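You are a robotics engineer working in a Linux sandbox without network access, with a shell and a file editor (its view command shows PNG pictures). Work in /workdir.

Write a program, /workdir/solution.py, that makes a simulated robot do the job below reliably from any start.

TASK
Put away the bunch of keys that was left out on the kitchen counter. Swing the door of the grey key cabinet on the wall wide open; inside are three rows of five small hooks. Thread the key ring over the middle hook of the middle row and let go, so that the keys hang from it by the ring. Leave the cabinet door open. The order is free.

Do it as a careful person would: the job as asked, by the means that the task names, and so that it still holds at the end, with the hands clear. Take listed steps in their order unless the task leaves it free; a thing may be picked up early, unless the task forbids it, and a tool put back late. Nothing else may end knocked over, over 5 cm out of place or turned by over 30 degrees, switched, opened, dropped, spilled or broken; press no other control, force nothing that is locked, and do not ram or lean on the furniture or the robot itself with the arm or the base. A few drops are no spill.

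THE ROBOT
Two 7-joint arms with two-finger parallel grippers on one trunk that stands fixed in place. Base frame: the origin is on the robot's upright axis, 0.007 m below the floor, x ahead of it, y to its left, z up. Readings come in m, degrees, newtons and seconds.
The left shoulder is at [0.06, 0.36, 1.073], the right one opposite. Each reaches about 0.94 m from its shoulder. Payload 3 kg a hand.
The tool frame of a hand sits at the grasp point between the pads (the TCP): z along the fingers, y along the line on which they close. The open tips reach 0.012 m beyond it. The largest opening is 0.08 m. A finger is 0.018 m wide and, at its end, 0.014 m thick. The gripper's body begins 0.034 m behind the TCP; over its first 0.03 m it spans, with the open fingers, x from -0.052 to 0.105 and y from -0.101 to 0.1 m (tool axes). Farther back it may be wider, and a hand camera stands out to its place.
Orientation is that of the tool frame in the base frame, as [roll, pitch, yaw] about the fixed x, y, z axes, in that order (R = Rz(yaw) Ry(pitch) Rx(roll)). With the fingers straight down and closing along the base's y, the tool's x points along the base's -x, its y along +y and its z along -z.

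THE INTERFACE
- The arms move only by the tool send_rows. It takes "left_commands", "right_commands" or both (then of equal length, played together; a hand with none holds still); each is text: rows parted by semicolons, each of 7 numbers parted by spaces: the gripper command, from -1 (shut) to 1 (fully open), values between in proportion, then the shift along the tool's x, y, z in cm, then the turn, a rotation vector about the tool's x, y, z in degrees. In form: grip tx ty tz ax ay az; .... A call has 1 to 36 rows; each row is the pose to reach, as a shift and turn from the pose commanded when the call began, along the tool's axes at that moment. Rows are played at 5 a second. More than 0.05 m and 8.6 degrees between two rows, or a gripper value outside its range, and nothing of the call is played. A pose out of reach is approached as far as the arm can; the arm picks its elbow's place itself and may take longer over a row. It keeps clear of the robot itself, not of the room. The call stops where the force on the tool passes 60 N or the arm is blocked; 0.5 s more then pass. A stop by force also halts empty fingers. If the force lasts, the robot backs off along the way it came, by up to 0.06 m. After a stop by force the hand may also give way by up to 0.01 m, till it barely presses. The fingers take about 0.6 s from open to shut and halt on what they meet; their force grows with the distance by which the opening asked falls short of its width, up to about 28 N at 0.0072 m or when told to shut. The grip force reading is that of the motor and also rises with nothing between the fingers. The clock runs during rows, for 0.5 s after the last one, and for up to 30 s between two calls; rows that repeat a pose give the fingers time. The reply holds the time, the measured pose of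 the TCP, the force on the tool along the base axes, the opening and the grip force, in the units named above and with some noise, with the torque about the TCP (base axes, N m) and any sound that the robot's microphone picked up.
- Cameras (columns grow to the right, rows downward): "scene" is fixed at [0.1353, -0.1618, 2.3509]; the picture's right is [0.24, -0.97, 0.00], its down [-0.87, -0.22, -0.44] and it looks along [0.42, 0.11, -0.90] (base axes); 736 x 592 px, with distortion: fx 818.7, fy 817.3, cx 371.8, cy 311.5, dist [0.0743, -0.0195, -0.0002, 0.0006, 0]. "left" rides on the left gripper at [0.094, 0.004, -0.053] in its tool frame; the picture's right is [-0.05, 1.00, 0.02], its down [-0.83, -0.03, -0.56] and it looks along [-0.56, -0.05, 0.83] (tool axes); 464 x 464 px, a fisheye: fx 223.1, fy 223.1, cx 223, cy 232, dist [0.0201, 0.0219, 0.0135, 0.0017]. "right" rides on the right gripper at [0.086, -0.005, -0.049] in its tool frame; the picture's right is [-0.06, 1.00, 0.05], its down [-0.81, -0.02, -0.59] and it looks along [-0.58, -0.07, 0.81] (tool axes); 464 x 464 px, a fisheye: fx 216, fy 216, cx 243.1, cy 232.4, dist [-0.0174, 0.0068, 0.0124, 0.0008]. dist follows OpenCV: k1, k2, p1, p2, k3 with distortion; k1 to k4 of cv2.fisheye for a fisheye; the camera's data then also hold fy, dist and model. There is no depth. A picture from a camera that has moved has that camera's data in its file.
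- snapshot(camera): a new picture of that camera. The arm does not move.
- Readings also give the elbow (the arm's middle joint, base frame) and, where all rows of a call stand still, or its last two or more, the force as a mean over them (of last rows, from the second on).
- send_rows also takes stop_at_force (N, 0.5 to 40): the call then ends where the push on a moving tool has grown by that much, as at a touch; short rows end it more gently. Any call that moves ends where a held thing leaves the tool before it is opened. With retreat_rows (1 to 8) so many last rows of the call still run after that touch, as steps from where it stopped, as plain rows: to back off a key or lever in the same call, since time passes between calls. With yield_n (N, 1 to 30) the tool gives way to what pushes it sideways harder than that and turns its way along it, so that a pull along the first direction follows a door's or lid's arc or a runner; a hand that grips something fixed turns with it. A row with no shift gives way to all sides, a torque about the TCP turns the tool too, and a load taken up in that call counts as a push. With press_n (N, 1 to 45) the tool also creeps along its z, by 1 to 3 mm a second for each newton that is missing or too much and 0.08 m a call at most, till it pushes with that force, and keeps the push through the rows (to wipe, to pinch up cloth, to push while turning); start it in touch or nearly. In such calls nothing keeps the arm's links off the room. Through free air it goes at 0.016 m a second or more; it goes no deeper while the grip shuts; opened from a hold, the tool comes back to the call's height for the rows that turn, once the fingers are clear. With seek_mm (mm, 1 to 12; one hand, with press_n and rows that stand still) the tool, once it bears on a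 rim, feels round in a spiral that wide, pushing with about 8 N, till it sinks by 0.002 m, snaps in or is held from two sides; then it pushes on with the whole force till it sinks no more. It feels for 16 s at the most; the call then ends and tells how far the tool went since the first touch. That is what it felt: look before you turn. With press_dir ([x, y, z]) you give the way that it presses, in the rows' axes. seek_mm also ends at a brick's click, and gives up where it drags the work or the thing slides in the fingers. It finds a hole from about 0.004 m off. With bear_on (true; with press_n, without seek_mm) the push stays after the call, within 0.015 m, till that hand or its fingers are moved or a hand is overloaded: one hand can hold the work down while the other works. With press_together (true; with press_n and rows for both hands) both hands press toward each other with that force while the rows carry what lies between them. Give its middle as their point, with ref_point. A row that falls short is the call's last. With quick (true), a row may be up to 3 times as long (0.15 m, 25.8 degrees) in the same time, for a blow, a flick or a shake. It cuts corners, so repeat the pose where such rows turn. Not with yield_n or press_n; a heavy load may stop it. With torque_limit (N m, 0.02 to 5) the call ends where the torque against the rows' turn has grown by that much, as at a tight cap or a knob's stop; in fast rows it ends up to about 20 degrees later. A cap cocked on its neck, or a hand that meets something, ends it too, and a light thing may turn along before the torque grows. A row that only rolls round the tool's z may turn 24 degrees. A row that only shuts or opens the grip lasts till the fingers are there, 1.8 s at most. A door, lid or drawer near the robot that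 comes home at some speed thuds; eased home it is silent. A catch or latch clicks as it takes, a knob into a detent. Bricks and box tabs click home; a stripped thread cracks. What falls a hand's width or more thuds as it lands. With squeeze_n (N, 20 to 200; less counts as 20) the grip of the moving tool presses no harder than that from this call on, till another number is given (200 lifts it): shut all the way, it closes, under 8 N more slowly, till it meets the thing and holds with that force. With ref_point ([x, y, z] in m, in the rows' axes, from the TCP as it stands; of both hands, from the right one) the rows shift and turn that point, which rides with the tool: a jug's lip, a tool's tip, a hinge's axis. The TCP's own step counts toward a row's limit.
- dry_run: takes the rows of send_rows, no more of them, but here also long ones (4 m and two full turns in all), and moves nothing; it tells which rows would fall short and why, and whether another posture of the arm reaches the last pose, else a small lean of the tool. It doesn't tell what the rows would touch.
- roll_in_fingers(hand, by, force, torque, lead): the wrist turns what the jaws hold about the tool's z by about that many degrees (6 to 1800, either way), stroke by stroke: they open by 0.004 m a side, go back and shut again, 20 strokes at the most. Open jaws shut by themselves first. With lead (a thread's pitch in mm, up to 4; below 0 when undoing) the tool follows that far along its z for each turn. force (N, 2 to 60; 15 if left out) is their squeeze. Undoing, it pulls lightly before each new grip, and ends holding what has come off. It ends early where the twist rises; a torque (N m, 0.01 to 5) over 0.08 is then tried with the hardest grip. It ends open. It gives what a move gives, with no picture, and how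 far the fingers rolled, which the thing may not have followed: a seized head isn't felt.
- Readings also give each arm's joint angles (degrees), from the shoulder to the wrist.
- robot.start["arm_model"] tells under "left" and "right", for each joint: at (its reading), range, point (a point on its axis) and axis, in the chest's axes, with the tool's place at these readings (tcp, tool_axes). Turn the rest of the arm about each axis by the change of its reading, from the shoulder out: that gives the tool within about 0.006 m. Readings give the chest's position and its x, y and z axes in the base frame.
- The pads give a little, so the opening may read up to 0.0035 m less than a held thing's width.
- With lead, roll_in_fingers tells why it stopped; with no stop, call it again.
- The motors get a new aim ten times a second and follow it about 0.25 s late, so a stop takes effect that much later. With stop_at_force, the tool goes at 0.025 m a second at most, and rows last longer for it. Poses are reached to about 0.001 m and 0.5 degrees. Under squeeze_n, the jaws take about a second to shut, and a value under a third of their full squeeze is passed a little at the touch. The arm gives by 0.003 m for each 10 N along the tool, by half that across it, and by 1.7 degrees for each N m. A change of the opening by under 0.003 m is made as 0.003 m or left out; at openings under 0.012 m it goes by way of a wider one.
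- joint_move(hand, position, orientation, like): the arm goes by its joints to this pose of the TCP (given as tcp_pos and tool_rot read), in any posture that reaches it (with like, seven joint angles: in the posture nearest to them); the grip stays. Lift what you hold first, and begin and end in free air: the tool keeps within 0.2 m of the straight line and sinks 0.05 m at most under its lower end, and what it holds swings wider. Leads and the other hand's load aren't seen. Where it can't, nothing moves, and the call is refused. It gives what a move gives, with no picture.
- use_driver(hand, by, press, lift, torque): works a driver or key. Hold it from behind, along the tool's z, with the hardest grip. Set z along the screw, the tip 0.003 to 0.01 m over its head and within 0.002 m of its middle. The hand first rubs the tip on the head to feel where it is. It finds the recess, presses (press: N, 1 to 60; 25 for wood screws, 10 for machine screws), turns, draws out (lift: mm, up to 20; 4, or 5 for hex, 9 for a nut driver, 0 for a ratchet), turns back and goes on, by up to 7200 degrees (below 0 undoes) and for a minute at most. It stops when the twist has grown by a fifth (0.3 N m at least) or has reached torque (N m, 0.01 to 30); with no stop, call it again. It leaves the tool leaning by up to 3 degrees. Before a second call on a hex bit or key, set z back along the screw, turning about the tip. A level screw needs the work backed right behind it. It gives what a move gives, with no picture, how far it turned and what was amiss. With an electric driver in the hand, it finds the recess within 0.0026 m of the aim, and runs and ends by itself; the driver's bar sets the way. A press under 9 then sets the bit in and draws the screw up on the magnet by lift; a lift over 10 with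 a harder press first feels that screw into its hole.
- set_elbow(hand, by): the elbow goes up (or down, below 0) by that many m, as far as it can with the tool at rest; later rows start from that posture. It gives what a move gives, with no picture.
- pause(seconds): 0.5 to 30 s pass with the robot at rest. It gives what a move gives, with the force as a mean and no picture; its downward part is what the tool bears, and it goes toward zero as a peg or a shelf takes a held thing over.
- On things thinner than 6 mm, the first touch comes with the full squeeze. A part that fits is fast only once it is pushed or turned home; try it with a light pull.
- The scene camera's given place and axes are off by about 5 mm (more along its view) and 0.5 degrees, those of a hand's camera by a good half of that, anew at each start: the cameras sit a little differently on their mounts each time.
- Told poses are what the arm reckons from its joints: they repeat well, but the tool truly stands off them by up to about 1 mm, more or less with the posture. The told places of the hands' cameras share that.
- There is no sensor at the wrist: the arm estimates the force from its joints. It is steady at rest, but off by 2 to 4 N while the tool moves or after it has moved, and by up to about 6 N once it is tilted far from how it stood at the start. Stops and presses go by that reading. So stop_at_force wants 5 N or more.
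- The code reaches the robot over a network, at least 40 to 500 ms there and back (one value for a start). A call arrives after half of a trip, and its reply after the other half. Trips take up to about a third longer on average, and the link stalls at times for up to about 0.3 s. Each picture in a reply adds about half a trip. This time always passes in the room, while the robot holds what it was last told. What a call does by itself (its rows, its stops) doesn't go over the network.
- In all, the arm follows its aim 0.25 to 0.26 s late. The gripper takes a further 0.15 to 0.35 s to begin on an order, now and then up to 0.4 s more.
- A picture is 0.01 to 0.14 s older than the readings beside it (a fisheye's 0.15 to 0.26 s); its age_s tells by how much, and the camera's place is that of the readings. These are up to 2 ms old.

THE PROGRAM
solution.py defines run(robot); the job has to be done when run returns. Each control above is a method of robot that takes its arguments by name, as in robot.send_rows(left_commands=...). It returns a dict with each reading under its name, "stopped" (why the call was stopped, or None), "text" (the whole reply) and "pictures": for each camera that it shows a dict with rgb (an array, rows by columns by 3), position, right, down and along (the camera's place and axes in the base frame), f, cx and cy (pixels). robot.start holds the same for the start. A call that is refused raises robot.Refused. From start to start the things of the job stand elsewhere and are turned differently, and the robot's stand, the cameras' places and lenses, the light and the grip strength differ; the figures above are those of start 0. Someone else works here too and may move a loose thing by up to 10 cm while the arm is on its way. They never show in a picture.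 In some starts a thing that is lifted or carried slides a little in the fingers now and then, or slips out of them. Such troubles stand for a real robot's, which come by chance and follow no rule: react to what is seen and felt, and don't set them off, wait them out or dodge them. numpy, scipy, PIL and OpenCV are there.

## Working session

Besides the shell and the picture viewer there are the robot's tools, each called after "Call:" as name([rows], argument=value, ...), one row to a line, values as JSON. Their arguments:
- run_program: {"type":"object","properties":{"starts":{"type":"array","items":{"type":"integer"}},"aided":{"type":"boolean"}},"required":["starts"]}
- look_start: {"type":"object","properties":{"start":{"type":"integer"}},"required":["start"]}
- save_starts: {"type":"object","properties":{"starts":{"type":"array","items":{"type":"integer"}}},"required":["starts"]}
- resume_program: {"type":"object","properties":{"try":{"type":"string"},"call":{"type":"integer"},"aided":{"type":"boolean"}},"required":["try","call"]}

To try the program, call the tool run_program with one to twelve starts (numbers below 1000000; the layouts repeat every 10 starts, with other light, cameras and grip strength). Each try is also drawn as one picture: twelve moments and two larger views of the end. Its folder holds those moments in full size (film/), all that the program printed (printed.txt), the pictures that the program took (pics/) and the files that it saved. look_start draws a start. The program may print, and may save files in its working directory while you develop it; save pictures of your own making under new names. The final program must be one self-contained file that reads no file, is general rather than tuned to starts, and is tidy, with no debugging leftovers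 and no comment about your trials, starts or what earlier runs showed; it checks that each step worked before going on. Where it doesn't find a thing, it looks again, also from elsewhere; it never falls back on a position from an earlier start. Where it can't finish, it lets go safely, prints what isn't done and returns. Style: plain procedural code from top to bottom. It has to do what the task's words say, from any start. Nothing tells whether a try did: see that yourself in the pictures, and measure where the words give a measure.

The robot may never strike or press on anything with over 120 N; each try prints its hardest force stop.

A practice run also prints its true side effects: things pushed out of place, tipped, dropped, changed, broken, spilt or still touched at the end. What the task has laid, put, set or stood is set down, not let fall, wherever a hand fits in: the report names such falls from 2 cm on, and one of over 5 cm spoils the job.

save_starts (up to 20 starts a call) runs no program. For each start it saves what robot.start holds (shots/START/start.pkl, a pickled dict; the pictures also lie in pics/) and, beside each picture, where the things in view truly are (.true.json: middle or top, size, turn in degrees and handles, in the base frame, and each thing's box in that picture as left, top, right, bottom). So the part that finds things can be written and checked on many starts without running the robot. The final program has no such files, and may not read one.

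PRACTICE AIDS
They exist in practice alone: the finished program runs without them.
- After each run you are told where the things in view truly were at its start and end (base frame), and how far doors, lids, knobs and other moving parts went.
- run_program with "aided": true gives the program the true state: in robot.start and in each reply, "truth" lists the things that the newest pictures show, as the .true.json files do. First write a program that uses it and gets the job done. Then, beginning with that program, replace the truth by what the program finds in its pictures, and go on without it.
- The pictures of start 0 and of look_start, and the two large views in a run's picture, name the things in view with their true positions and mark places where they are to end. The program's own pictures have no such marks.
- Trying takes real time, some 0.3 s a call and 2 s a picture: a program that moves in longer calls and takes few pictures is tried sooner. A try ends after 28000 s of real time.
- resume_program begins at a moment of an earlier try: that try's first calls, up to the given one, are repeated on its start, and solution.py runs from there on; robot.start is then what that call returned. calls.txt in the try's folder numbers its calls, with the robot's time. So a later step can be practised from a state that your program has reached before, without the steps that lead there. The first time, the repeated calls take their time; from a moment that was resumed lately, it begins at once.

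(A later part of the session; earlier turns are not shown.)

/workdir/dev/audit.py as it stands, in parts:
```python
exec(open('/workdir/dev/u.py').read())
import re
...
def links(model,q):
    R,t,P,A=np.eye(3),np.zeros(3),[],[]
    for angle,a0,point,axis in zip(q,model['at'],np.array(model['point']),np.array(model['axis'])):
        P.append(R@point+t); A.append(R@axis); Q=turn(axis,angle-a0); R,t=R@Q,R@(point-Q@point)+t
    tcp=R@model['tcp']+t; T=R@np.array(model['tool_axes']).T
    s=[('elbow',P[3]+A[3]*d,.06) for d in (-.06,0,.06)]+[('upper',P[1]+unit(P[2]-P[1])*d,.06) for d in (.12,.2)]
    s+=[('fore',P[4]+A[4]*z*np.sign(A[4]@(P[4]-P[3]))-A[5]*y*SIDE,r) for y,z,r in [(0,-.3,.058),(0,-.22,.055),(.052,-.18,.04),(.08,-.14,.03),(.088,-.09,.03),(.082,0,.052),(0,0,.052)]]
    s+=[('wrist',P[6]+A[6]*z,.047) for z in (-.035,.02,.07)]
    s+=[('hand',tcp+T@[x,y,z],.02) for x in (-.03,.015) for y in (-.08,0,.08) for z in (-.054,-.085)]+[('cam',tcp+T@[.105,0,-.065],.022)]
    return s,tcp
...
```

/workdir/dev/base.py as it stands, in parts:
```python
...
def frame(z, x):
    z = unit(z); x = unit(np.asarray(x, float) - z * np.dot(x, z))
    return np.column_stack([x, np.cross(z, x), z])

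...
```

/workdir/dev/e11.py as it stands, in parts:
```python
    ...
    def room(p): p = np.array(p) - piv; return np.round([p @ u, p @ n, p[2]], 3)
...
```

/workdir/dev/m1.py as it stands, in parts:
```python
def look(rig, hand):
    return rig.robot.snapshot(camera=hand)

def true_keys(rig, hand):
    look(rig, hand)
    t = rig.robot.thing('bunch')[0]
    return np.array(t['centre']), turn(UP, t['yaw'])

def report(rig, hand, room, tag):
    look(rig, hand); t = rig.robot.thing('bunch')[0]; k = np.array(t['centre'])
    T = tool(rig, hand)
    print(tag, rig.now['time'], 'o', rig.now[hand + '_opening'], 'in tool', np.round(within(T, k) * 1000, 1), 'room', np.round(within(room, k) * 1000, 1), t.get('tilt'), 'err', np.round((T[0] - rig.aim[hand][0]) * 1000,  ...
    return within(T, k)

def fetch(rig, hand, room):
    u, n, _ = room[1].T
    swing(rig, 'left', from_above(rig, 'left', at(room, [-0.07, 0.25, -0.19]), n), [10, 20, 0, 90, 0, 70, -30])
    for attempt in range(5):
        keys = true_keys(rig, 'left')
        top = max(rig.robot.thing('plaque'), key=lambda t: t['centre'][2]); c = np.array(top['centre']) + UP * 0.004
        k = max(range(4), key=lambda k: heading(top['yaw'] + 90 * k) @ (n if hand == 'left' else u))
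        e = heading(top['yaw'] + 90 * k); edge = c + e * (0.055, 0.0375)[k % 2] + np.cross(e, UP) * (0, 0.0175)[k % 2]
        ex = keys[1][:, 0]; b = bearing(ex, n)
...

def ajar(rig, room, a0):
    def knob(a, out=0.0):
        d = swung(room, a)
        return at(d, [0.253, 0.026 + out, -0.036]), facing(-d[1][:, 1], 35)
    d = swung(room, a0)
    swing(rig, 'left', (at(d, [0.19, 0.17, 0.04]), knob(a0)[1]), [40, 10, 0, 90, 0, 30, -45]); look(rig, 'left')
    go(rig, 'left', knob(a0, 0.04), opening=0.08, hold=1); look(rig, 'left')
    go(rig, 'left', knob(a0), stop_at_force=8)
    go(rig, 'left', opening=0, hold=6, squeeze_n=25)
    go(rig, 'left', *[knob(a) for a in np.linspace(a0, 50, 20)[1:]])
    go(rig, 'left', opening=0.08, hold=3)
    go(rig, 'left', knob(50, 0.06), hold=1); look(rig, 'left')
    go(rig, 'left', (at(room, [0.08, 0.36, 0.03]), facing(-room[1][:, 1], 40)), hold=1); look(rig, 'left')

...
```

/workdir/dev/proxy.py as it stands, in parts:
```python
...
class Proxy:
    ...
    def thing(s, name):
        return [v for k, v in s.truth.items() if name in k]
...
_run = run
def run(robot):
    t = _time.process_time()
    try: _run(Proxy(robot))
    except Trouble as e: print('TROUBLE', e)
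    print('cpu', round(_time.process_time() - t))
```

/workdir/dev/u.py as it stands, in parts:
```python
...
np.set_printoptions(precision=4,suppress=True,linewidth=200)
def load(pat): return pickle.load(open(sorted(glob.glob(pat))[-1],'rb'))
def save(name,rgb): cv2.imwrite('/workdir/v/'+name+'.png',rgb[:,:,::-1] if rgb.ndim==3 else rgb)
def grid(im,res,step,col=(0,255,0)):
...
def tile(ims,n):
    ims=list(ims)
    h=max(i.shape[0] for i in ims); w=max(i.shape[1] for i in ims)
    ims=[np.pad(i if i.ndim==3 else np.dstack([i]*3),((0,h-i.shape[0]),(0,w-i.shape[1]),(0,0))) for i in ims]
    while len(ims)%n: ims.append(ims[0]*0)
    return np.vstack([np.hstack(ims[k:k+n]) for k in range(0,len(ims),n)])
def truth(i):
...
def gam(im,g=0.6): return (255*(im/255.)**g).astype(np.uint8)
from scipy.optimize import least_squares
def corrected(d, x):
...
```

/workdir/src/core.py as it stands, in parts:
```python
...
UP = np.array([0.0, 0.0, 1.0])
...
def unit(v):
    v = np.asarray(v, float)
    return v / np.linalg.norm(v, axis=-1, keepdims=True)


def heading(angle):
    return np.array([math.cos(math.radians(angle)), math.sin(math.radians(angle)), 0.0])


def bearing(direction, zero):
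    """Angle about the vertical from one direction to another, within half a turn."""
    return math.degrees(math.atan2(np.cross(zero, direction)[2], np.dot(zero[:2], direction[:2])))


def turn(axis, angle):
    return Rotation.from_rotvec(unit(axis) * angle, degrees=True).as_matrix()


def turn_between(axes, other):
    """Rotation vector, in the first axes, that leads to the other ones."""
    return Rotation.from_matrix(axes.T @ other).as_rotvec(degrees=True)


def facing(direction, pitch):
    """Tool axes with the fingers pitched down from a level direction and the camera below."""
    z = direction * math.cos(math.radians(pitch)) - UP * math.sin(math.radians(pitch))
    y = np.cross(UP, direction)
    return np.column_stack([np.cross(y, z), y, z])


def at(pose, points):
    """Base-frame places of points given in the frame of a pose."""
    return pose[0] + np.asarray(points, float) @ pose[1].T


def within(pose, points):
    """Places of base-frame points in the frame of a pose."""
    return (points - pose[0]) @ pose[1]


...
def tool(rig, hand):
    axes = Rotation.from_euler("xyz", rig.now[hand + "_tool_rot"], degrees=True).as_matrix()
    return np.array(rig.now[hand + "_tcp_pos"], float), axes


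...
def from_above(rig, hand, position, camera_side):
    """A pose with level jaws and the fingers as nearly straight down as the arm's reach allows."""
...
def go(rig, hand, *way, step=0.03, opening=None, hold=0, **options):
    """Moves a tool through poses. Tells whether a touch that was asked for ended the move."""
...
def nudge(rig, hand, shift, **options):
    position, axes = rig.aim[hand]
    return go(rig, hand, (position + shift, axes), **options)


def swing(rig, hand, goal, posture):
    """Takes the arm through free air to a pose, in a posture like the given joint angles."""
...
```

View /workdir/runs/022_start13/film.png

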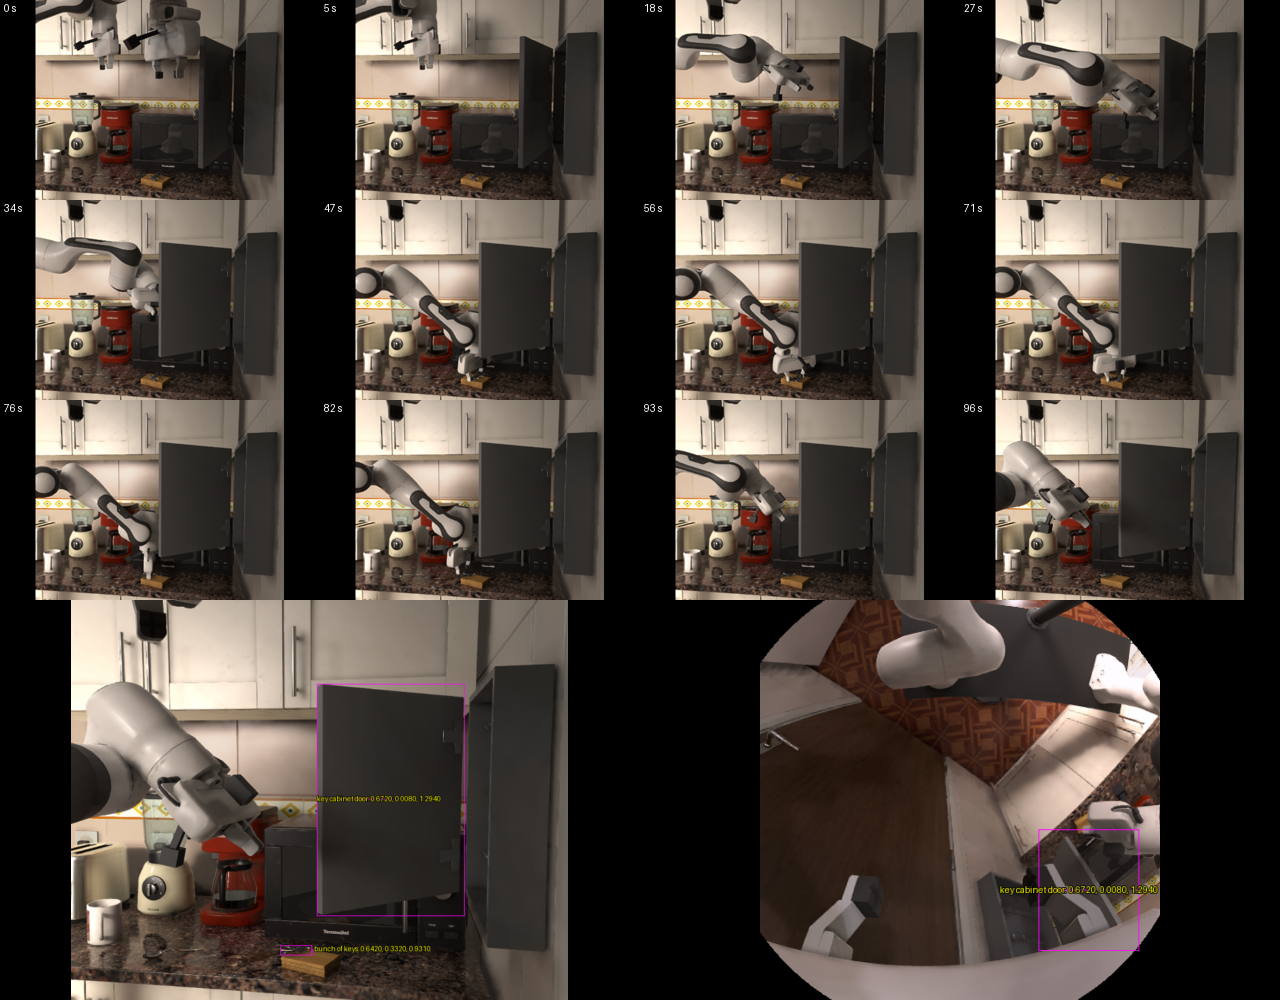

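```bash
cd /workdir && sed -i "s/P\[6\]+A\[6\]\*z/P[6]+T[:,2]*z/" dev/audit.py && python3 - <<'E'
s=open('/workdir/dev/m1.py').read()
a=s.index("def fetch"); b=s.index("def ajar")
s=s[:a]+'''def blade_grip(keys, toward):
    grips = [(keys[1] @ heading(a), at(keys, heading(a) * 0.0245 + heading(a + 90) * s)) for a, s in ((-30, 0.003), (32, -0.003))]
    e, p = max(grips, key=lambda g: g[0] @ toward)
    return p, e

def fetch(rig, hand, room):
    u, n, _ = room[1].T
    swing(rig, 'left', from_above(rig, 'left', at(room, [-0.05, 0.32, -0.15]), n), [10, 20, 0, 90, 0, 70, -30])
    def down(p, c, h='left'): return from_above(rig, h, p, turn(UP, c) @ n)
    for attempt in range(5):
        keys = true_keys(rig, 'left')
        top = max(rig.robot.thing('plaque'), key=lambda t: t['centre'][2]); c = np.array(top['centre']) + UP * 0.004
        k = max(range(4), key=lambda k: heading(top['yaw'] + 90 * k) @ u)
        out = heading(top['yaw'] + 90 * k); edge = c + out * (0.055, 0.0375)[k % 2] + np.cross(out, UP) * (0, 0.01)[k % 2]
        g, e = blade_grip(keys, out)
        print('over', round((g - edge) @ out, 4), round(bearing(e, out)), 'e', round(bearing(e, n)), round(bearing(e, keys[1][:, 0])))
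        if (g - edge) @ out > 0.0115 + 0.035 * abs(np.cross(e, out)[2]): break
        b = bearing(e, u) + 90
        c0 = b if b < 135 else b - 180
        c1 = c0 + bearing(out, e)
        go(rig, 'left', down(g + UP * 0.05 + u * 0.015, (c0 + bearing(rig.aim['left'][1][:, 0], n)) / 2), down(g + UP * 0.05 + u * 0.015, c0), down(g + UP * 0.022, c0), opening=0.056, hold=2, step=0.025)
        look(rig, 'left')
        nudge(rig, 'left', -UP * 0.02, stop_at_force=5, step=0.002)
        go(rig, 'left', opening=0, hold=5, squeeze_n=20); report(rig, 'left', room, 'pinch')
        p = rig.aim['left'][0]; g2 = edge + out * 0.0145; g2[2] = p[2]
        try:
            m0, m1 = p - e * 0.0245, g2 - out * 0.0245
            go(rig, 'left', *[down(m0 + (m1 - m0) * f + turn(UP, (c1 - c0) * f) @ e * 0.0245 + UP * 0.0025, c0 + (c1 - c0) * f) for f in np.linspace(0, 1, 7)], down(g2 + UP * 0.001, c1), step=0.006, hold=1)
        except Trouble as t: print(t)
        go(rig, 'left', opening=0.056, hold=3)
        nudge(rig, 'left', UP * 0.03, step=0.02, hold=1); report(rig, 'left', room, 'laid')
    if hand == 'right':
        go(rig, 'left', down(g2 + UP * 0.08 + n * 0.04, 30), down(at(room, [0, 0.35, -0.15]), 30))
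        swing(rig, 'left', (at(room, [0.15, 0.62, 0.15]), facing(-n, 90)), [30, -30, 0, 90, 0, 120, -45])
        go(rig, 'right', (at(room, [0.42, 0.38, 0.08]), facing(-u, 70))); swing(rig, 'right', (at(room, [0.03, 0.36, -0.2]), facing(-u, 75)), [60, 25, -25, 90, 15, 50, -10])
    keys = true_keys(rig, hand)
    t, e = blade_grip(keys, u); t = t + UP * 0.0025
    _, R = from_above(rig, hand, t + UP * 0.025, e); print('lean', math.degrees(math.acos(-R[2, 2])))
    if rig.aim[hand][1][:, 0] @ u < 0: go(rig, hand, down(t + UP * 0.06, 0))
    go(rig, hand, from_above(rig, hand, t + UP * 0.07 - e * 0.04, e), opening=0.056, hold=2); look(rig, hand)
    go(rig, hand, (t + UP * 0.025, R), hold=2); look(rig, hand)
    print(go(rig, hand, (t, R), step=0.003, stop_at_force=5))
    go(rig, hand, opening=0, hold=7, squeeze_n=30); report(rig, hand, room, 'shut')
    nudge(rig, hand, UP * 0.03, step=0.015)
    if hand == 'right': go(rig, hand, (at(room, [0.0, 0.3, -0.25]), facing(-u, 60)), (at(room, [0.3, 0.36, 0]), facing(-u, 40)), (at(room, [0.52, 0.2, 0.12]), facing(unit(-u - n), 30)), (at(room, [0.65, 0.06, 0.12]), facing(-n, 30)), hold=1)
    else: go(rig, hand, (at(room, [-0.07, 0.3, -0.27]), facing(-unit(n + u * 0.5), 65)), hold=1)
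    report(rig, hand, room, 'lifted')
    return R.T @ keys[1]

'''+s[b:]
s=s.replace("""'err', np.round((T[0] - rig.aim[hand][0]) * 1000, 1), np.round(turn_between(T[1], rig.aim[hand][1]), 1), 'F', rig.now[hand + '_wrist_force'])""",")").replace("    print(tag, rig.now","    if tag not in ('v1','v2','v3','t1','open','back','c1'): print(tag, rig.now")
open('/workdir/dev/m1.py','w').write(s)
s=open('/workdir/dev/proxy.py').read()
s=s.replace("    try: _run(Proxy(robot))\n    except Trouble as e: print('TROUBLE', e)","    p = Proxy(robot)\n    try: _run(p)\n    except Trouble as e: print('TROUBLE', e, p.last['text'][:300])")
open('/workdir/dev/proxy.py','w').write(s)
E
cat src/core.py dev/m1.py dev/proxy.py > solution.py
```

```text
(no output)
```

Call:
run_program(starts=[9,13,7,2,6], aided=true)

```text
start 9: the program ran to its end; ended at 142 s after 81 calls; force stops 0; side effects: none; picture: runs/023_start9/film.png
truly, at the start (base frame, m): key cabinet door middle [0.706, -0.168, 1.307], turned to 20.4 degrees (shut 0.0, open 105.0); bunch of keys middle [0.818, 0.085, 0.945], turned 118.0 degrees; middle third key hook top [0.768, -0.248, 1.316], turned -139.0 degrees
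truly, at the end (base frame, m): key cabinet door middle [0.763, 0.019, 1.307], turned to 101.5 degrees (shut 0.0, open 105.0); bunch of keys middle [0.769, -0.249, 1.284], turned 91.0 degrees; middle third key hook top [0.768, -0.248, 1.316], turned -139.0 degrees
truly, parts that move: key cabinet door turns from 0 (shut) to 105 (open) degrees: 20.4 at the start, 20.4 to 101.5 on the way, 101.5 at the end; microwave door turns from 0 (shut) to 100 (open) degrees: 0 at the start, 0 to 0 on the way, 0 at the end; microwave time dial turns from 0 (shut) to 330 (open) degrees: -0 at the start, -0 to -0 on the way, -0 at the end; coffee machine switch turns from -7 (shut) to 7 (open) degrees: -7 at the start, -7 to -7 on the way, -7 at the end; microwave turntable turns from 0 (shut) to 90 (open) degrees: 0 at the start, 0 to 0 on the way, 0 at the end; microwave start button slides from 0 (shut) to 2 (open) mm: -0 at the start, -0 to -0 on the way, -0 at the end; right counter cupboard door turns from 0 (shut) to 94 (open) degrees: 0 at the start, 0 to 0 on the way, 0 at the end; microwave stop button slides from 0 (shut) to 2 (open) mm: -0 at the start, -0 to -0 on the way, -0 at the end
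right
over -0.021 -54 e 19 32
pinch 28.9 o 0.0347 in tool [-25.3  -2.2   8. ] room [-108.6  161.5 -362. ] 0
laid 36.1 o 0.0558 in tool [-25.7  -2.7  38.6] room [ -88.6  173.7 -362. ] 0
over 0.0132 -1 e 72 32
lean 12.000000000000018
False
shut 59.2 o 0.0347 in tool [-22.6  -2.3   8. ] room [ -88.6  173.7 -362. ] 0
lifted 70.1 o 0.0347 in tool [-22.5  -2.5   8.9] room [651.7  39.9 137. ] 48
t0 124.5 o 0.0347 in tool [-22.   -1.9   9.2] room [135.5  -8.8   5. ] 48
False
True
tug 131.5 o 0.0347 in tool [-23.5  -2.5   4.5] room [136.  -33.6 -13. ] 57
   ring [ 0.1486 -0.0523  0.0005]
c2 141.6 o 0.0694 in tool [-81.   70.5 249.3] room [149.4 -56.5 -23. ] 87
cpu 1

start 13: the program ran to its end; ended at 114 s after 74 calls; force stops 0; side effects: none; picture: runs/023_start13/film.png
truly, at the start (base frame, m): key cabinet door middle [0.699, -0.066, 1.294], turned to 19.4 degrees (shut 0.0, open 105.0); bunch of keys middle [0.659, 0.288, 0.931], turned -64.0 degrees
truly, at the end (base frame, m): key cabinet door middle [0.72, 0.129, 1.294], turned to 101.1 degrees (shut 0.0, open 105.0); bunch of keys middle [0.773, -0.133, 1.271], turned 114.0 degrees; middle third key hook top [0.772, -0.132, 1.303], turned -129.0 degrees
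truly, parts that move: key cabinet door turns from 0 (shut) to 105 (open) degrees: 19.4 at the start, 19.4 to 101.1 on the way, 101.1 at the end; microwave door turns from 0 (shut) to 100 (open) degrees: 0 at the start, 0 to 0 on the way, 0 at the end; microwave time dial turns from 0 (shut) to 330 (open) degrees: -0 at the start, -0 to -0 on the way, -0 at the end; microwave stop button slides from 0 (shut) to 2 (open) mm: -0 at the start, -0 to -0 on the way, -0 at the end; coffee machine switch turns from -7 (shut) to 7 (open) degrees: -7 at the start, -7 to -7 on the way, -7 at the end; microwave start button slides from 0 (shut) to 2 (open) mm: -0 at the start, -0 to -0 on the way, -0 at the end; microwave turntable turns from 0 (shut) to 90 (open) degrees: 0 at the start, 0 to 0 on the way, 0 at the end; right counter cupboard door turns from 0 (shut) to 94 (open) degrees: 0 at the start, 0 to 0 on the way, 0 at the end
left
over -0.0245 54 e 124 -30
pinch 52.0 o 0.0356 in tool [-24.6   2.2   9.2] room [-109.6  293.4 -363. ] 0
laid 59.1 o 0.0564 in tool [-25.    2.3  40.6] room [ -88.8  316.4 -363. ] 0
over 0.0146 0 e 70 -30
lean 0.0
False
shut 69.2 o 0.0352 in tool [-25.4   3.    2.5] room [ -89.4  315.6 -363. ] 0
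lifted 73.3 o 0.0352 in tool [-25.6   2.7   2. ] room [ -83.1  280.1 -261. ] 25
t0 98.3 o 0.0352 in tool [-22.4   2.    2.1] room [164.2 -10.1  -1. ] 60
False
True
tug 104.2 o 0.0352 in tool [-22.4   2.3   1.6] room [163.6 -41.5 -13. ] 61
   ring [ 0.1497 -0.0529  0.0063]
c2 113.6 o 0.07 in tool [-81.1  69.1 248.5] room [150.4 -56.5 -23. ] 87
cpu 0

start 7: the program ran to its end; ended at 154 s after 84 calls; force stops 0; side effects: none; picture: runs/023_start7/film.png
truly, at the start (base frame, m): key cabinet door middle [0.695, -0.189, 1.305], turned to 0.0 degrees (shut 0.0, open 105.0); bunch of keys middle [0.767, 0.076, 0.943], turned 134.0 degrees; middle third key hook top [0.73, -0.222, 1.314], turned -134.0 degrees
truly, at the end (base frame, m): key cabinet door middle [0.704, 0.043, 1.305], turned to 101.6 degrees (shut 0.0, open 105.0); bunch of keys middle [0.731, -0.222, 1.284], turned -4.0 degrees; middle third key hook top [0.73, -0.222, 1.314], turned -134.0 degrees
truly, parts that move: key cabinet door turns from 0 (shut) to 105 (open) degrees: 0 at the start, 0 to 101.6 on the way, 101.6 at the end; microwave door turns from 0 (shut) to 100 (open) degrees: 0 at the start, 0 to 0 on the way, 0 at the end; microwave time dial turns from 0 (shut) to 330 (open) degrees: -0 at the start, -0 to -0 on the way, -0 at the end; microwave stop button slides from 0 (shut) to 2 (open) mm: -0 at the start, -0 to -0 on the way, -0 at the end; microwave start button slides from 0 (shut) to 2 (open) mm: -0 at the start, -0 to -0 on the way, -0 at the end; microwave turntable turns from 0 (shut) to 90 (open) degrees: 0 at the start, 0 to 0 on the way, 0 at the end; right counter cupboard door turns from 0 (shut) to 94 (open) degrees: 0 at the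 start, 0 to 0 on the way, 0 at the end
left
over -0.0303 -67 e 30 32
pinch 62.4 o 0.0351 in tool [-26.   -2.7   9.3] room [ -92.1  123.7 -362. ] 1
laid 70.4 o 0.0561 in tool [-26.6  -2.6  40. ] room [ -65.4  131.4 -362. ] 0
over 0.0123 -2 e 95 32
pinch 80.7 o 0.0351 in tool [-25.   -3.3   9.3] room [ -66.1  130.7 -362. ] 0
laid 87.6 o 0.0561 in tool [-25.2  -3.2  40.2] room [ -64.   131.4 -362. ] 0
over 0.0136 -3 e 94 32
lean 0.0
False
shut 100.3 o 0.0349 in tool [-24.8  -2.2   2.7] room [ -64.1  132.8 -362. ] 0
lifted 105.7 o 0.0344 in tool [-23.2  -2.7   4.1] room [ -78.2  278.9 -264. ] 25
t0 135.0 o 0.033 in tool [-23.8  -2.9   6. ] room [136.1 -12.2   0. ] 62
False
True
tug 141.8 o 0.033 in tool [-23.7  -2.1   5.4] room [136.1 -41.2 -15. ] 62
   ring [ 0.1501 -0.0532  0.0048]
c2 153.4 o 0.0699 in tool [-83.   71.5 246.6] room [149.2 -55.1 -21. ] 94
cpu 1

start 2: the program ran to its end; ended at 120 s after 75 calls; force stops 0; side effects: none; picture: runs/023_start2/film.png
truly, at the start (base frame, m): key cabinet door middle [0.714, -0.059, 1.301], turned to 14.3 degrees (shut 0.0, open 105.0); bunch of keys middle [0.737, 0.274, 0.938], turned -38.0 degrees; middle third key hook top [0.775, -0.119, 1.31], turned -133.0 degrees
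truly, at the end (base frame, m): key cabinet door middle [0.743, 0.145, 1.301], turned to 101.1 degrees (shut 0.0, open 105.0); bunch of keys middle [0.776, -0.12, 1.278], turned 103.0 degrees; middle third key hook top [0.775, -0.119, 1.31], turned -133.0 degrees
truly, parts that move: key cabinet door turns from 0 (shut) to 105 (open) degrees: 14.3 at the start, 14.3 to 101.1 on the way, 101.1 at the end; microwave door turns from 0 (shut) to 100 (open) degrees: 0 at the start, 0 to 0 on the way, 0 at the end; microwave time dial turns from 0 (shut) to 330 (open) degrees: -0 at the start, -0 to -0 on the way, -0 at the end; microwave stop button slides from 0 (shut) to 2 (open) mm: -0 at the start, -0 to -0 on the way, -0 at the end; coffee machine switch turns from -7 (shut) to 7 (open) degrees: -7 at the start, -7 to -7 on the way, -7 at the end; microwave start button slides from 0 (shut) to 2 (open) mm: -0 at the start, -0 to -0 on the way, -0 at the end; microwave turntable turns from 0 (shut) to 90 (open) degrees: 0 at the start, 0 to 0 on the way, 0 at the end; right counter cupboard door turns from 0 (shut) to 94 (open) degrees: 0 at the start, 0 to 0 on the way, 0 at the end
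left
over -0.0397 76 e 155 -30
pinch 50.2 o 0.0355 in tool [24.7 -2.4  9.3] room [-113.3  240.8 -363. ] 0
laid 57.3 o 0.0566 in tool [24.4 -2.9 39.9] room [ -81.5  261.7 -363. ] 0
over 0.0156 1 e 80 -30
lean 0.0
False
shut 73.5 o 0.0355 in tool [-25.7   2.7   2.2] room [ -82.2  261.  -363. ] 0
lifted 78.0 o 0.0355 in tool [-25.    2.2   1.6] room [ -82.1  280.1 -261. ] 25
t0 103.7 o 0.0355 in tool [-24.8   3.2   2.2] room [165.3 -13.2   0. ] 60
False
True
tug 109.4 o 0.0355 in tool [-25.1   2.5   1.7] room [165.7 -43.6 -13. ] 60
   ring [ 0.151  -0.0551  0.006 ]
c2 119.2 o 0.0702 in tool [-81.5  69.7 247.9] room [149.9 -56.2 -23. ] 87
cpu 0

start 6: the program ran to its end; ended at 133 s after 74 calls; force stops 0; side effects: none; picture: runs/023_start6/film.png
truly, at the start (base frame, m): key cabinet door middle [0.662, -0.12, 1.291], turned to 16.6 degrees (shut 0.0, open 105.0); bunch of keys middle [0.696, 0.243, 0.928], turned 130.0 degrees; middle third key hook top [0.72, -0.19, 1.299], turned -138.0 degrees
truly, at the end (base frame, m): key cabinet door middle [0.711, 0.076, 1.291], turned to 101.2 degrees (shut 0.0, open 105.0); bunch of keys middle [0.72, -0.191, 1.269], turned -18.0 degrees; middle third key hook top [0.72, -0.19, 1.299], turned -138.0 degrees
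truly, parts that move: key cabinet door turns from 0 (shut) to 105 (open) degrees: 16.6 at the start, 16.5 to 101.2 on the way, 101.2 at the end; microwave door turns from 0 (shut) to 100 (open) degrees: 0 at the start, 0 to 0 on the way, 0 at the end; microwave time dial turns from 0 (shut) to 330 (open) degrees: -0 at the start, -0 to -0 on the way, -0 at the end; microwave stop button slides from 0 (shut) to 2 (open) mm: -0 at the start, -0 to -0 on the way, -0 at the end; coffee machine switch turns from -7 (shut) to 7 (open) degrees: -7 at the start, -7 to -7 on the way, -7 at the end; microwave start button slides from 0 (shut) to 2 (open) mm: -0 at the start, -0 to -0 on the way, -0 at the end; microwave turntable turns from 0 (shut) to 90 (open) degrees: 0 at the start, 0 to 0 on the way, 0 at the end; right counter cupboard door turns from 0 (shut) to 94 (open) degrees: 0 at the start, 0 to 0 on the way, 0 at the end
left
over -0.0269 -63 e 30 32
pinch 57.7 o 0.0351 in tool [-24.5  -2.2   8.9] room [-124.6  281.3 -363. ] 0
laid 66.2 o 0.0562 in tool [-24.5  -2.8  39.5] room [ -98.2  285.  -363. ] 0
over 0.0145 -1 e 92 32
lean 0.0
False
shut 78.8 o 0.0349 in tool [-24.9  -2.2   2.9] room [ -98.9  285.8 -363. ] 0
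lifted 84.1 o 0.0349 in tool [-24.9  -2.2   2.2] room [ -78.7  278.4 -262. ] 25
t0 113.0 o 0.0338 in tool [-24.4  -2.9   3.3] room [138.2 -12.3   0. ] 56
False
True
tug 120.4 o 0.0337 in tool [-25.5  -2.5   1.3] room [136.8 -40.5 -15. ] 61
   ring [ 0.1505 -0.0531  0.0029]
c2 131.9 o 0.0697 in tool [-83.1  70.4 246.1] room [150.3 -55.3 -22. ] 93
cpu 0
```

```bash
cd /workdir && cat > src/see.py <<'E'
# ---------------------------------------------------------------- pictures and outline fitting

def blurred(image, sigma):
    return cv2.GaussianBlur(image, (0, 0), sigma) if sigma else image


def edge_field(rgb):
    """Edge directions as doubled angles, about equally strong for faint and hard edges."""
    red, green, blue = np.sqrt(rgb.astype(np.float32) + 4).transpose(2, 0, 1)
    tensor = 0
    for layer, sigma in (((red + green + blue) / 3, 0.7), (red - blue, 1.2)):
        down, right = np.gradient(blurred(layer, sigma))
        tensor = tensor + np.dstack([right ** 2 - down ** 2, 2 * right * down, right ** 2 + down ** 2])
    strength = np.sqrt(tensor[..., 2:]) + 1e-6
    around = blurred(strength, 4)[..., None] + 1.5 * np.median(strength)
    return tensor[..., :2] / strength / (around + 0.3 * strength)


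def as_view(picture, hand_pose, lens_shift):
    return SimpleNamespace(
        rgb=picture["rgb"], edges=edge_field(picture["rgb"]), hand=hand_pose,
        pose=(picture["position"] + hand_pose[1] @ lens_shift,
              np.column_stack([picture["right"], picture["down"], picture["along"]])),
        focal=np.array([picture["f"], picture["fy"]]), centre=np.array([picture["cx"], picture["cy"]]),
        bend=np.r_[picture["dist"][3::-1], 1])


def look(rig, hand):
    """A picture from a hand's camera, taken once the hand has come to rest."""
    rig.now.update(rig.robot.pause(seconds=0.5))
    picture = rig.robot.snapshot(camera=hand)["pictures"][hand]
    return as_view(picture, tool(rig, hand), rig.lens[hand])


def pixels(view, points):
    local = within(view.pose, points)
    radius = np.hypot(local[..., 0], local[..., 1]) + 1e-9
    angle = np.minimum(np.arctan2(radius, local[..., 2]), 1.5)
    scale = angle * np.polyval(view.bend, angle ** 2) / radius
    return view.centre + view.focal * local[..., :2] * scale[..., None]


def sample(image, places):
    return cv2.remap(image, places.astype(np.float32), None, cv2.INTER_LINEAR)


def strokes(corners, spacing, closed=False):
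    """A line through the corners as short strokes: an array of (start, end) pairs."""
    corners = np.array(list(corners) + list(corners[:closed]), float)
    pieces = []
    for a, b in zip(corners, corners[1:]):
        marks = np.linspace(a, b, 1 + math.ceil(np.linalg.norm(b - a) / spacing))
        pieces.append(np.stack([marks[:-1], marks[1:]], axis=1))
    return np.concatenate(pieces)


def agreement(view, field, outlines):
    """For each of several outlines, how well its strokes lie along edges of the picture."""
    ends = pixels(view, outlines)
    x, y = np.moveaxis(ends[:, :, 1] - ends[:, :, 0], -1, 0)
    found = sample(field, ends.mean(axis=2))
    return np.mean((found[..., 0] * (y * y - x * x) - found[..., 1] * 2 * x * y) / (x * x + y * y + 1e-6), axis=1)


def fit(views, outlines_for, spread, blurs=(3, 2, 2, 1, 1, 0, 0, 0), count=300):
    """Searches the changes, of about the given spread, that lay an outline onto the edges seen.

    outlines_for turns rows of changes into outlines in the base frame. Returns the best
    change and its agreement with the pictures.
    """
    random = np.random.default_rng(0)
    best = random.normal(size=(count, len(spread)))
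    for sigma in blurs:
        fields = [blurred(view.edges, sigma) * (1 + sigma / 2) for view in views]
        for _ in range(3):
            a, b, c = best[random.integers(len(best), size=(3, count))]
            tried = np.vstack([best, a + (b - c) * random.uniform(0.2, 0.9, (count, 1))])
            outlines = outlines_for(tried * spread)
            scores = np.mean([agreement(*pair, outlines) for pair in zip(views, fields)], axis=0)
            order = np.argsort(0.003 * np.sum(tried ** 2, axis=1) - scores)
            best = tried[order[:count // 6]]
    return best[0] * spread, scores[order[0]]


def moved(pose, changes):
    """Poses that differ from one by shifts and rotation vectors along its own axes."""
    turns = Rotation.from_rotvec(changes[..., 3:6], degrees=True).as_matrix()
    return at(pose, changes[..., :3]), pose[1] @ turns


def placed(poses, outline):
    """An outline at each of several poses."""
    return poses[0][:, None, None] + np.einsum("pij,sej->psei", poses[1], outline, optimize=True)


E
cat > dev/w.py <<'E'
import glob, json, sys, pickle, time
for f in ('core','see','find'):
    try: exec(open(f'/workdir/src/{f}.py').read())
    except FileNotFoundError: pass
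np.set_printoptions(precision=4,suppress=True,linewidth=200)
_s=open('/workdir/dev/u.py').read(); exec(_s[_s.index('def load'):_s.index('from scipy')])
def snaps(run,tag='*'): return [pickle.load(open(f,'rb')) for f in sorted(glob.glob(f'/workdir/runs/{run}/snap*_{tag}.pkl'))]
def hp(d): return tool(SimpleNamespace(now=d['read']),d['cam'])
def V(d,lens=np.zeros(3)): return as_view(d['pic'],hp(d),lens)
def draw(view,outs,z=3,box=None,g=0.6,pad=25):
    im=cv2.resize(gam(view.rgb,g),None,fx=z,fy=z,interpolation=cv2.INTER_CUBIC); P=[]
    for o,col in zip(outs,[(0,255,0),(255,0,0),(0,255,255)]):
        px=(pixels(view,o)+0.5)*z-0.5; P.append(px.reshape(-1,2))
        for a,b in px:
            a,b=a*.75+b*.25,a*.25+b*.75
            cv2.line(im,tuple((a*16).round().astype(int).tolist()),tuple((b*16).round().astype(int).tolist()),col,1,cv2.LINE_AA,4)
    if box=='auto':
        P=np.vstack(P); lo=np.maximum(P.min(0)-pad,0).astype(int); hi=(P.max(0)+pad).astype(int); return im[lo[1]:hi[1],lo[0]:hi[0]]
    return im if box is None else im[box[1]*z:box[3]*z,box[0]*z:box[2]*z]
def Room(i):
    T=truth(i%10)
    return T['piv'],np.column_stack([T['u'],T['n'],UP])
def things(d,name):
    t=d['truth'] or []
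    if isinstance(t,dict): t=t['things']
    return [x for x in t if name in x['name']]
E
cat > /tmp/a.py <<'E'
exec(open('/workdir/dev/w.py').read())
cal=pickle.load(open('dev/cal.pkl','rb')); ims=[]
def corr(d,x):
    v=V(d,x[:3]); v.pose=(v.pose[0],Rotation.from_rotvec(v.hand[1]@x[3:]).as_matrix()@v.pose[1]); return v
for s in (11,2,5):
    D=[d for d in snaps(f'006_start{s}') if d['read']['left_opening']>0.079]
    v=corr(D[0],cal[s]); v.rgb=np.mean([d['pic']['rgb'] for d in D],0).astype(np.uint8); print(len(D))
    o=.04
    pad=np.concatenate([strokes([(.009,o,.0095),(.009,o+.0093,.0095),(.009,o+.0093,-.006),(-.009,o+.0093,-.006),(-.009,o,-.006),(-.009,o,.0095)],.002,True)*[1,sg,1] for sg in (1,-1)])
    c=pixels(v,at(v.hand,[[0,-.045,0],[0,.045,0]])).astype(int)
    for x,y in c: ims.append(draw(v,[at(v.hand,pad)],7,(x-40,y-35,x+40,y+50)))
save('a',tile(ims[0::2]+ims[1::2],3))
E
python3 /tmp/a.py
```

```text
24
24
24
```

View /workdir/v/a.png

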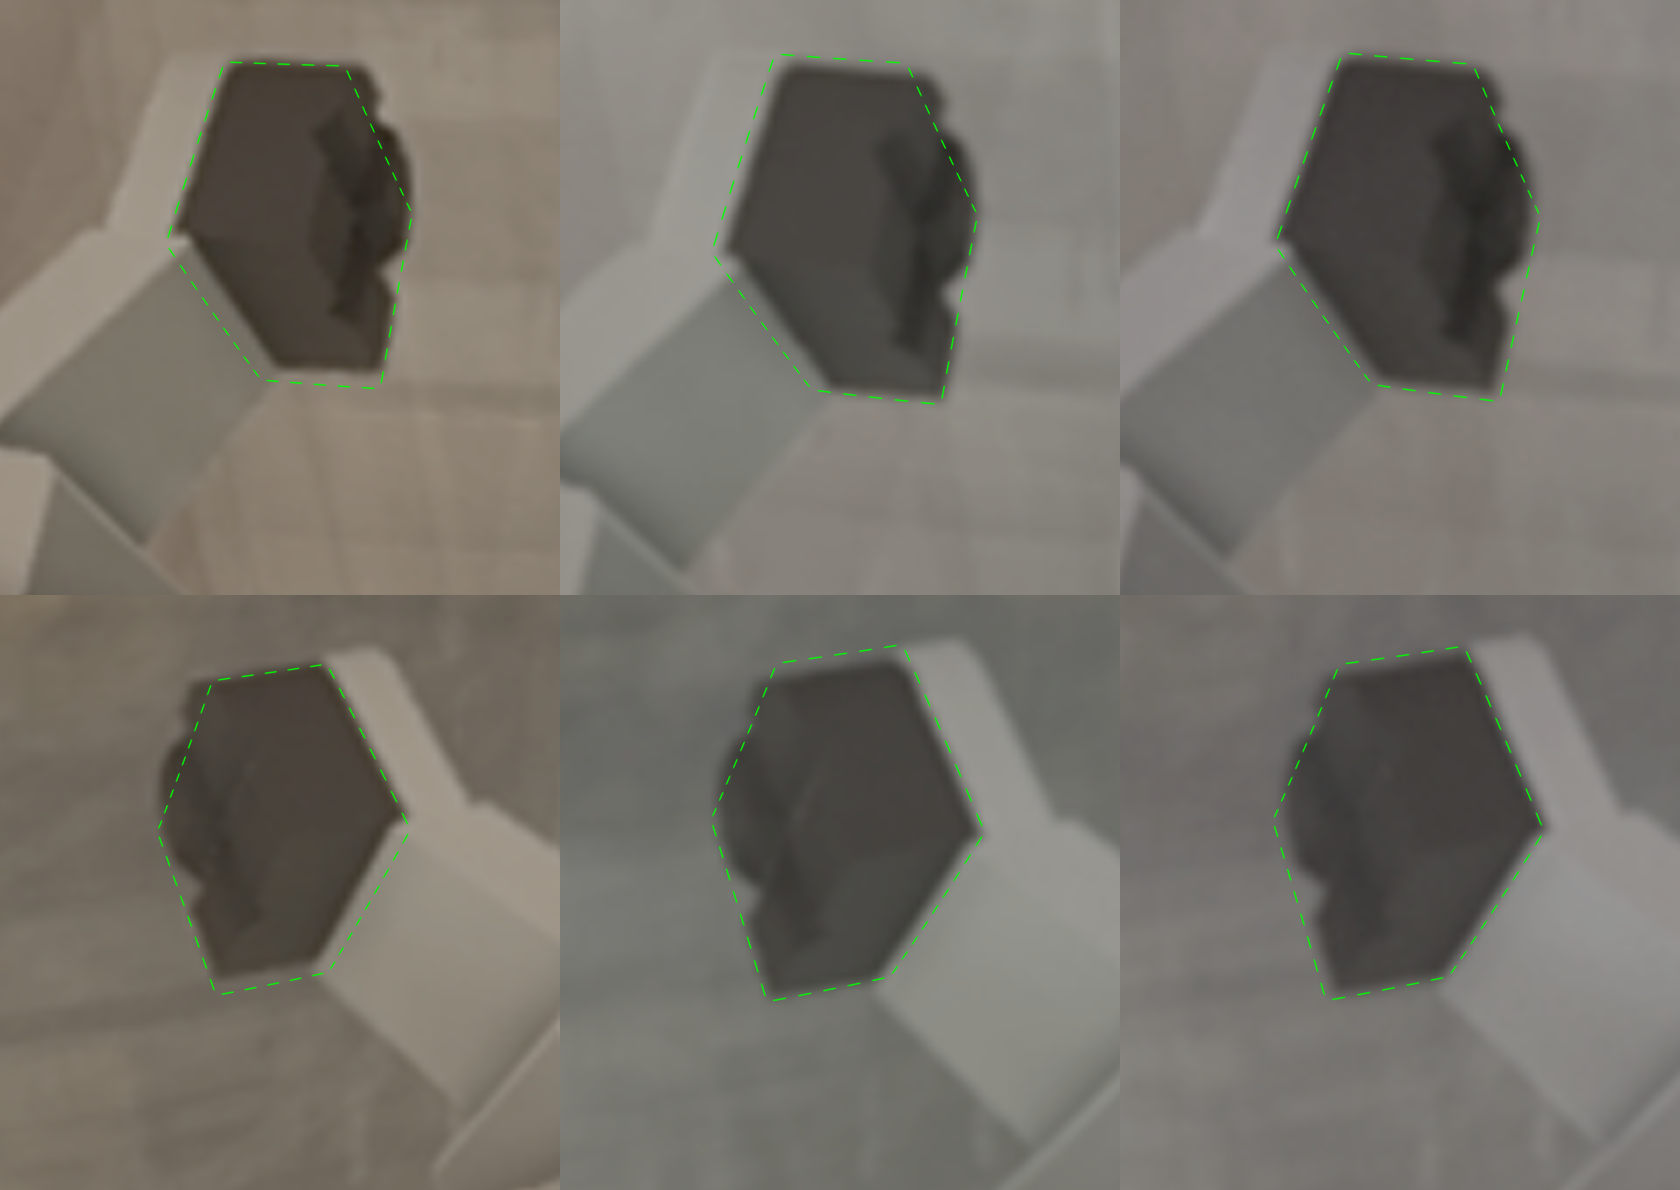

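```bash
cd /workdir && cat > /tmp/a.py <<'E'
exec(open('/workdir/dev/w.py').read())
cal=pickle.load(open('dev/cal.pkl','rb')); ims=[]
def corr(d,x):
    v=V(d,x[:3]); v.pose=(v.pose[0],Rotation.from_rotvec(v.hand[1]@x[3:]).as_matrix()@v.pose[1]); return v
def intool(v): return SimpleNamespace(**{**vars(v),'pose':(within(v.hand,v.pose[0]),v.hand[1].T@v.pose[1])})
vs=[]
for s in (11,2,5,8):
    D=[d for d in snaps(f'006_start{s}') if d['read']['left_opening']>0.079]
    v=corr(D[0],cal[s]); v.rgb=np.mean([d['pic']['rgb'] for d in D],0).astype(np.uint8); v.edges=edge_field(v.rgb); vs.append(intool(v))
def pad(x):
    w=.0088; o=.04+x[0]; y=.049+x[1]; z1=.0095+x[2]; z0=-.006+x[3]; yb=.048+x[4]
    L=[((w,o,z1),(w,y,z1),4),((w,y,z1),(w,y,z0),7),((w,yb,z0),(-w,yb,z0),6),((-w,yb,z0),(-w,o,z0),4),((-w,o,z0),(-w,o,z1),5)]
    P=np.concatenate([np.stack([np.linspace(a,b,n+1)[:-1],np.linspace(a,b,n+1)[1:]],1) for a,b,n in L])
    return np.concatenate([P,P*[1,-1,1]])
X=[]
for v in vs:
    x,sc=fit([v],lambda X:np.array([pad(x) for x in X]),np.full(5,.001),blurs=(2,1,0,0,0),count=120); print(x*1000,sc); X.append(x)
P=pad(np.mean(X[:3],0))
for run in sorted(glob.glob('runs/02[0-3]*'))+['runs/006_start11','runs/006_start5']:
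    run=run[5:]; s=int(run.split('start')[1]); D=snaps(run)
    for h in ('left','right'):
        DD=[d for d in D if d['cam']==h and d['read'][h+'_opening']>0.079][:4]
        out=[]
        for d in DD[:1]+DD[2:]:
            v=intool(V(d)); t=time.time()
            x,sc=fit([v],lambda X:P-X[:,None,None],np.full(3,.004)); out.append(f'{np.round(x*1000,1)} {sc:.2f}')
        if out: print(run,h,*out,np.round(cal[s][:3]*1000,1) if s in cal and h=='left' else '',round(time.time()-t,2))
E
python3 /tmp/a.py
```

```text
[0.1954 0.3423 0.4604 1.1138 0.426 ] 1.3833514885720923
[ 0.0425 -0.1272 -0.6685  0.1569  0.2901] 1.3007789570948822
[ 0.6409  0.624  -0.1658  0.3201  0.9422] 1.3071304805868789
[-0.5172 -0.7082  2.2797  3.0395 -0.1444] 1.0734617452743334
020_start1 left [-1.5  2.1  7.4] 1.35 [-1.4  2.   7.3] 1.37 [-1.4  1.7  7.6] 1.27  0.09
020_start1 right [ 1.   1.1 -2.8] 1.03  0.09
020_start4 left [ 5.3 -0.4 -0.4] 1.20 [ 5.2 -0.3 -0.6] 0.95  0.09
020_start4 right [0.5 0.2 2.6] 0.88 [0.4 0.5 2.4] 0.93  0.09
021_start13 left [-0.5 -1.2  1.5] 1.46 [-0.3 -1.   1.6] 1.42 [-0.4 -1.2  1.6] 1.43  0.09
021_start13 right [ 3.1  0.2 -0.7] 0.95  0.09
021_start4 left [ 5.3 -0.1 -0.7] 1.21 [ 5.2 -0.5 -0.7] 0.96 [ 6.4 -0.7 -0.8] 1.24  0.09
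021_start4 right [0.5 0.2 2.6] 0.88 [0.7 0.3 2.5] 0.95  0.09
021_start8 left [-0.3 -0.8  6.4] 1.37 [-0.2 -0.7  6.6] 1.33 [-0.  -0.9  6.6] 1.35 [-1.8 -0.5  9.5] 0.09
021_start8 right [-0.5  0.3  0.6] 1.02  0.09
021_start9 left [ 1.3 -2.   1.4] 1.21 [ 0.9 -2.2  1.1] 0.96  0.09
021_start9 right [ 4.1  2.  -0.3] 0.90  0.09
022_start13 left [-0.4 -0.8  1.5] 1.46 [-1.2 -0.8  1.4] 1.42 [-0.3 -1.   1.5] 1.43  0.09
022_start13 right [ 3.1  0.1 -0.7] 0.95  0.09
022_start7 left [-1.3 -2.5  0.3] 1.39 [-1.4 -2.   0.9] 1.37 [-1.3 -2.3  1. ] 1.38  0.09
022_start7 right [ 0.3  0.6 -1.9] 0.94  0.09
022_start9 left [ 1.6 -2.1  1.2] 1.22 [ 1.4 -1.9  0.9] 0.96 [ 1.  -1.7  0.8] 1.21  0.09
022_start9 right [ 4.   1.9 -0.3] 0.91 [ 4.2  1.7 -0.6] 0.89  0.09
023_start13 left [-0.4 -0.9  1.6] 1.45 [-0.5 -1.   1.8] 1.41 [-0.4 -1.1  1.5] 1.43  0.08
023_start13 right [ 3.1  0.1 -0.7] 0.95  0.08
023_start2 left [-0.2  0.7  2.3] 1.32 [-0.6  0.5  2.6] 1.29 [-0.2  0.8  2.1] 1.33 [-0.8  1.6  2.4] 0.09
023_start2 right [ 0.2  0.8 -1. ] 1.00  0.09
023_start6 left [-3.   1.   4.9] 1.28 [-3.3  1.5  5.2] 1.24 [-2.8  1.   4.8] 1.25  0.09
023_start6 right [ 3.4  1.9 -8.1] 1.06  0.09
023_start7 left [-1.3 -2.3 -0. ] 1.40 [-1.2 -2.4  0.5] 1.36 [-1.3 -2.   0.8] 1.38  0.09
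023_start7 right [ 0.9  0.3 -2.2] 0.94  0.09
023_start9 left [ 1.3 -2.2  1.4] 1.22 [ 1.7 -1.7  0.9] 1.01 [ 1.8 -2.2  1.2] 1.22  0.1
023_start9 right [ 4.1  2.  -0.3] 0.90 [ 4.2  1.9 -0.5] 0.85  0.1
006_start11 left [-1.4 -3.3 -0. ] 1.38 [-1.5 -3.  -0. ] 1.01 [-1.6 -3.1 -0.1] 0.89 [-1.3 -3.5  0.8] 0.09
006_start5 left [-0.5 -0.2  1.9] 1.20 [-0.   0.3  1.4] 0.98 [ 0.4 -0.1  1.3] 0.78 [0.3 0.2 1.6] 0.09
```

```bash
cd /workdir && cat > src/find.py <<'E'
# ---------------------------------------------------------------- the hands' cameras

def pad_outline():
    """The edges of the open hand's black pads that its own camera sees, in the tool frame."""
    side = strokes([(8.8, 40.3, 9.4), (8.8, 49.3, 9.4), (8.8, 49.3, -5.5)], 2.3)
    back = strokes([(8.8, 48.6, -5.5), (-8.8, 48.6, -5.5), (-8.8, 40.3, -5.5), (-8.8, 40.3, 9.4)], 3)
    pad = np.concatenate([side, back]) / 1000
    return np.concatenate([pad, pad * [1, -1, 1]])


def lens_offset(view):
    """How far the camera sits off its told place, judged by the pads; None if they are not clear."""
    shift, score = fit([view], lambda shifts: at(view.hand, pad_outline() - shifts[:, None, None]), np.full(3, 0.005))
    return shift if score > 0.6 else None


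E
sed -i 's/blurs=(3, 2, 2, 1, 1, 0, 0, 0)/blurs=(3, 2, 2, 1, 1, 0, 0, 0, 0, 0)/' src/see.py
cat >> dev/w.py <<'E'
_L={}
def lens(run,h):
    if (run,h) not in _L:
        DD=[d for d in snaps(run) if d['cam']==h and d['read'][h+'_opening']>0.079]
        if DD: v=V(DD[0])
        else:
            st=pickle.load(open('/workdir/shots/%s/start.pkl'%run.split('start')[1],'rb')); v=V({'pic':st['pictures'][h],'read':st,'cam':h})
        _L[run,h]=lens_offset(v)
    return _L[run,h]
def views(run,tag='*'):
    return [(d,V(d,lens(run,d['cam']))) for d in snaps(run,tag) if d['cam']!='scene']
def rect(v,pose,w,h,res,img=None):
    a=(np.arange(w)-(w-1)/2)*res; b=(np.arange(h)-(h-1)/2)*res
    P=pose[0]+a[None,:,None]*pose[1][:,0]+b[:,None,None]*pose[1][:,1]
    return cv2.remap(v.rgb if img is None else img,pixels(v,P).astype(np.float32),None,cv2.INTER_CUBIC)
def tkeys(d):
    t=things(d,'bunch')
    return (np.array(t[0]['centre']),turn(UP,t[0]['yaw'])) if t else None
E
cat > /tmp/a.py <<'E'
exec(open('/workdir/dev/w.py').read())
C=[]
for run in sorted(glob.glob('runs/02[0-3]*'))+sorted(glob.glob('runs/00[67]*')):
    run=run[5:]; best=None
    for d in snaps(run):
        k=tkeys(d)
        if k is None or d['cam']=='scene' or things(d,'bunch')[0].get('tilt',0)>1: continue
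        r=d['pic']['position']-k[0]; dist=np.linalg.norm(r); sc=dist/(r[2]/dist)**2
        if best is None or sc<best[0]: best=(sc,run,d,dist,r[2]/dist)
    if best: C.append(best)
C.sort(key=lambda c:c[0]); ims=[]; seen=set()
for sc,run,d,dist,cs in C:
    if run[4:] in seen: continue
    seen.add(run[4:]); print(run,dist,cs)
    ims.append(grid(gam(rect(V(d,lens(run,d['cam'])),tkeys(d),640,600,.000125)),.000125,.005))
save('a',tile(ims[:6],3))
E
python3 /tmp/a.py
```

```text
006_start5 0.09894023448526892 0.9177257409221026
006_start2 0.10077544343737714 0.9188746468532543
006_start11 0.12143611489174043 0.9865269496376831
022_start9 0.12848614711321982 0.9510752929054623
020_start1 0.12384171348943786 0.9092251457712865
021_start8 0.12580564375257572 0.8910570039327418
021_start4 0.11865795379998764 0.8301171294933479
023_start7 0.14623740971447763 0.8622964551013651
023_start6 0.14821676693275962 0.8541543755129513
023_start13 0.1484534270402673 0.8494246479456203
007_start3 0.1643543123863806 0.8524266748209123
```

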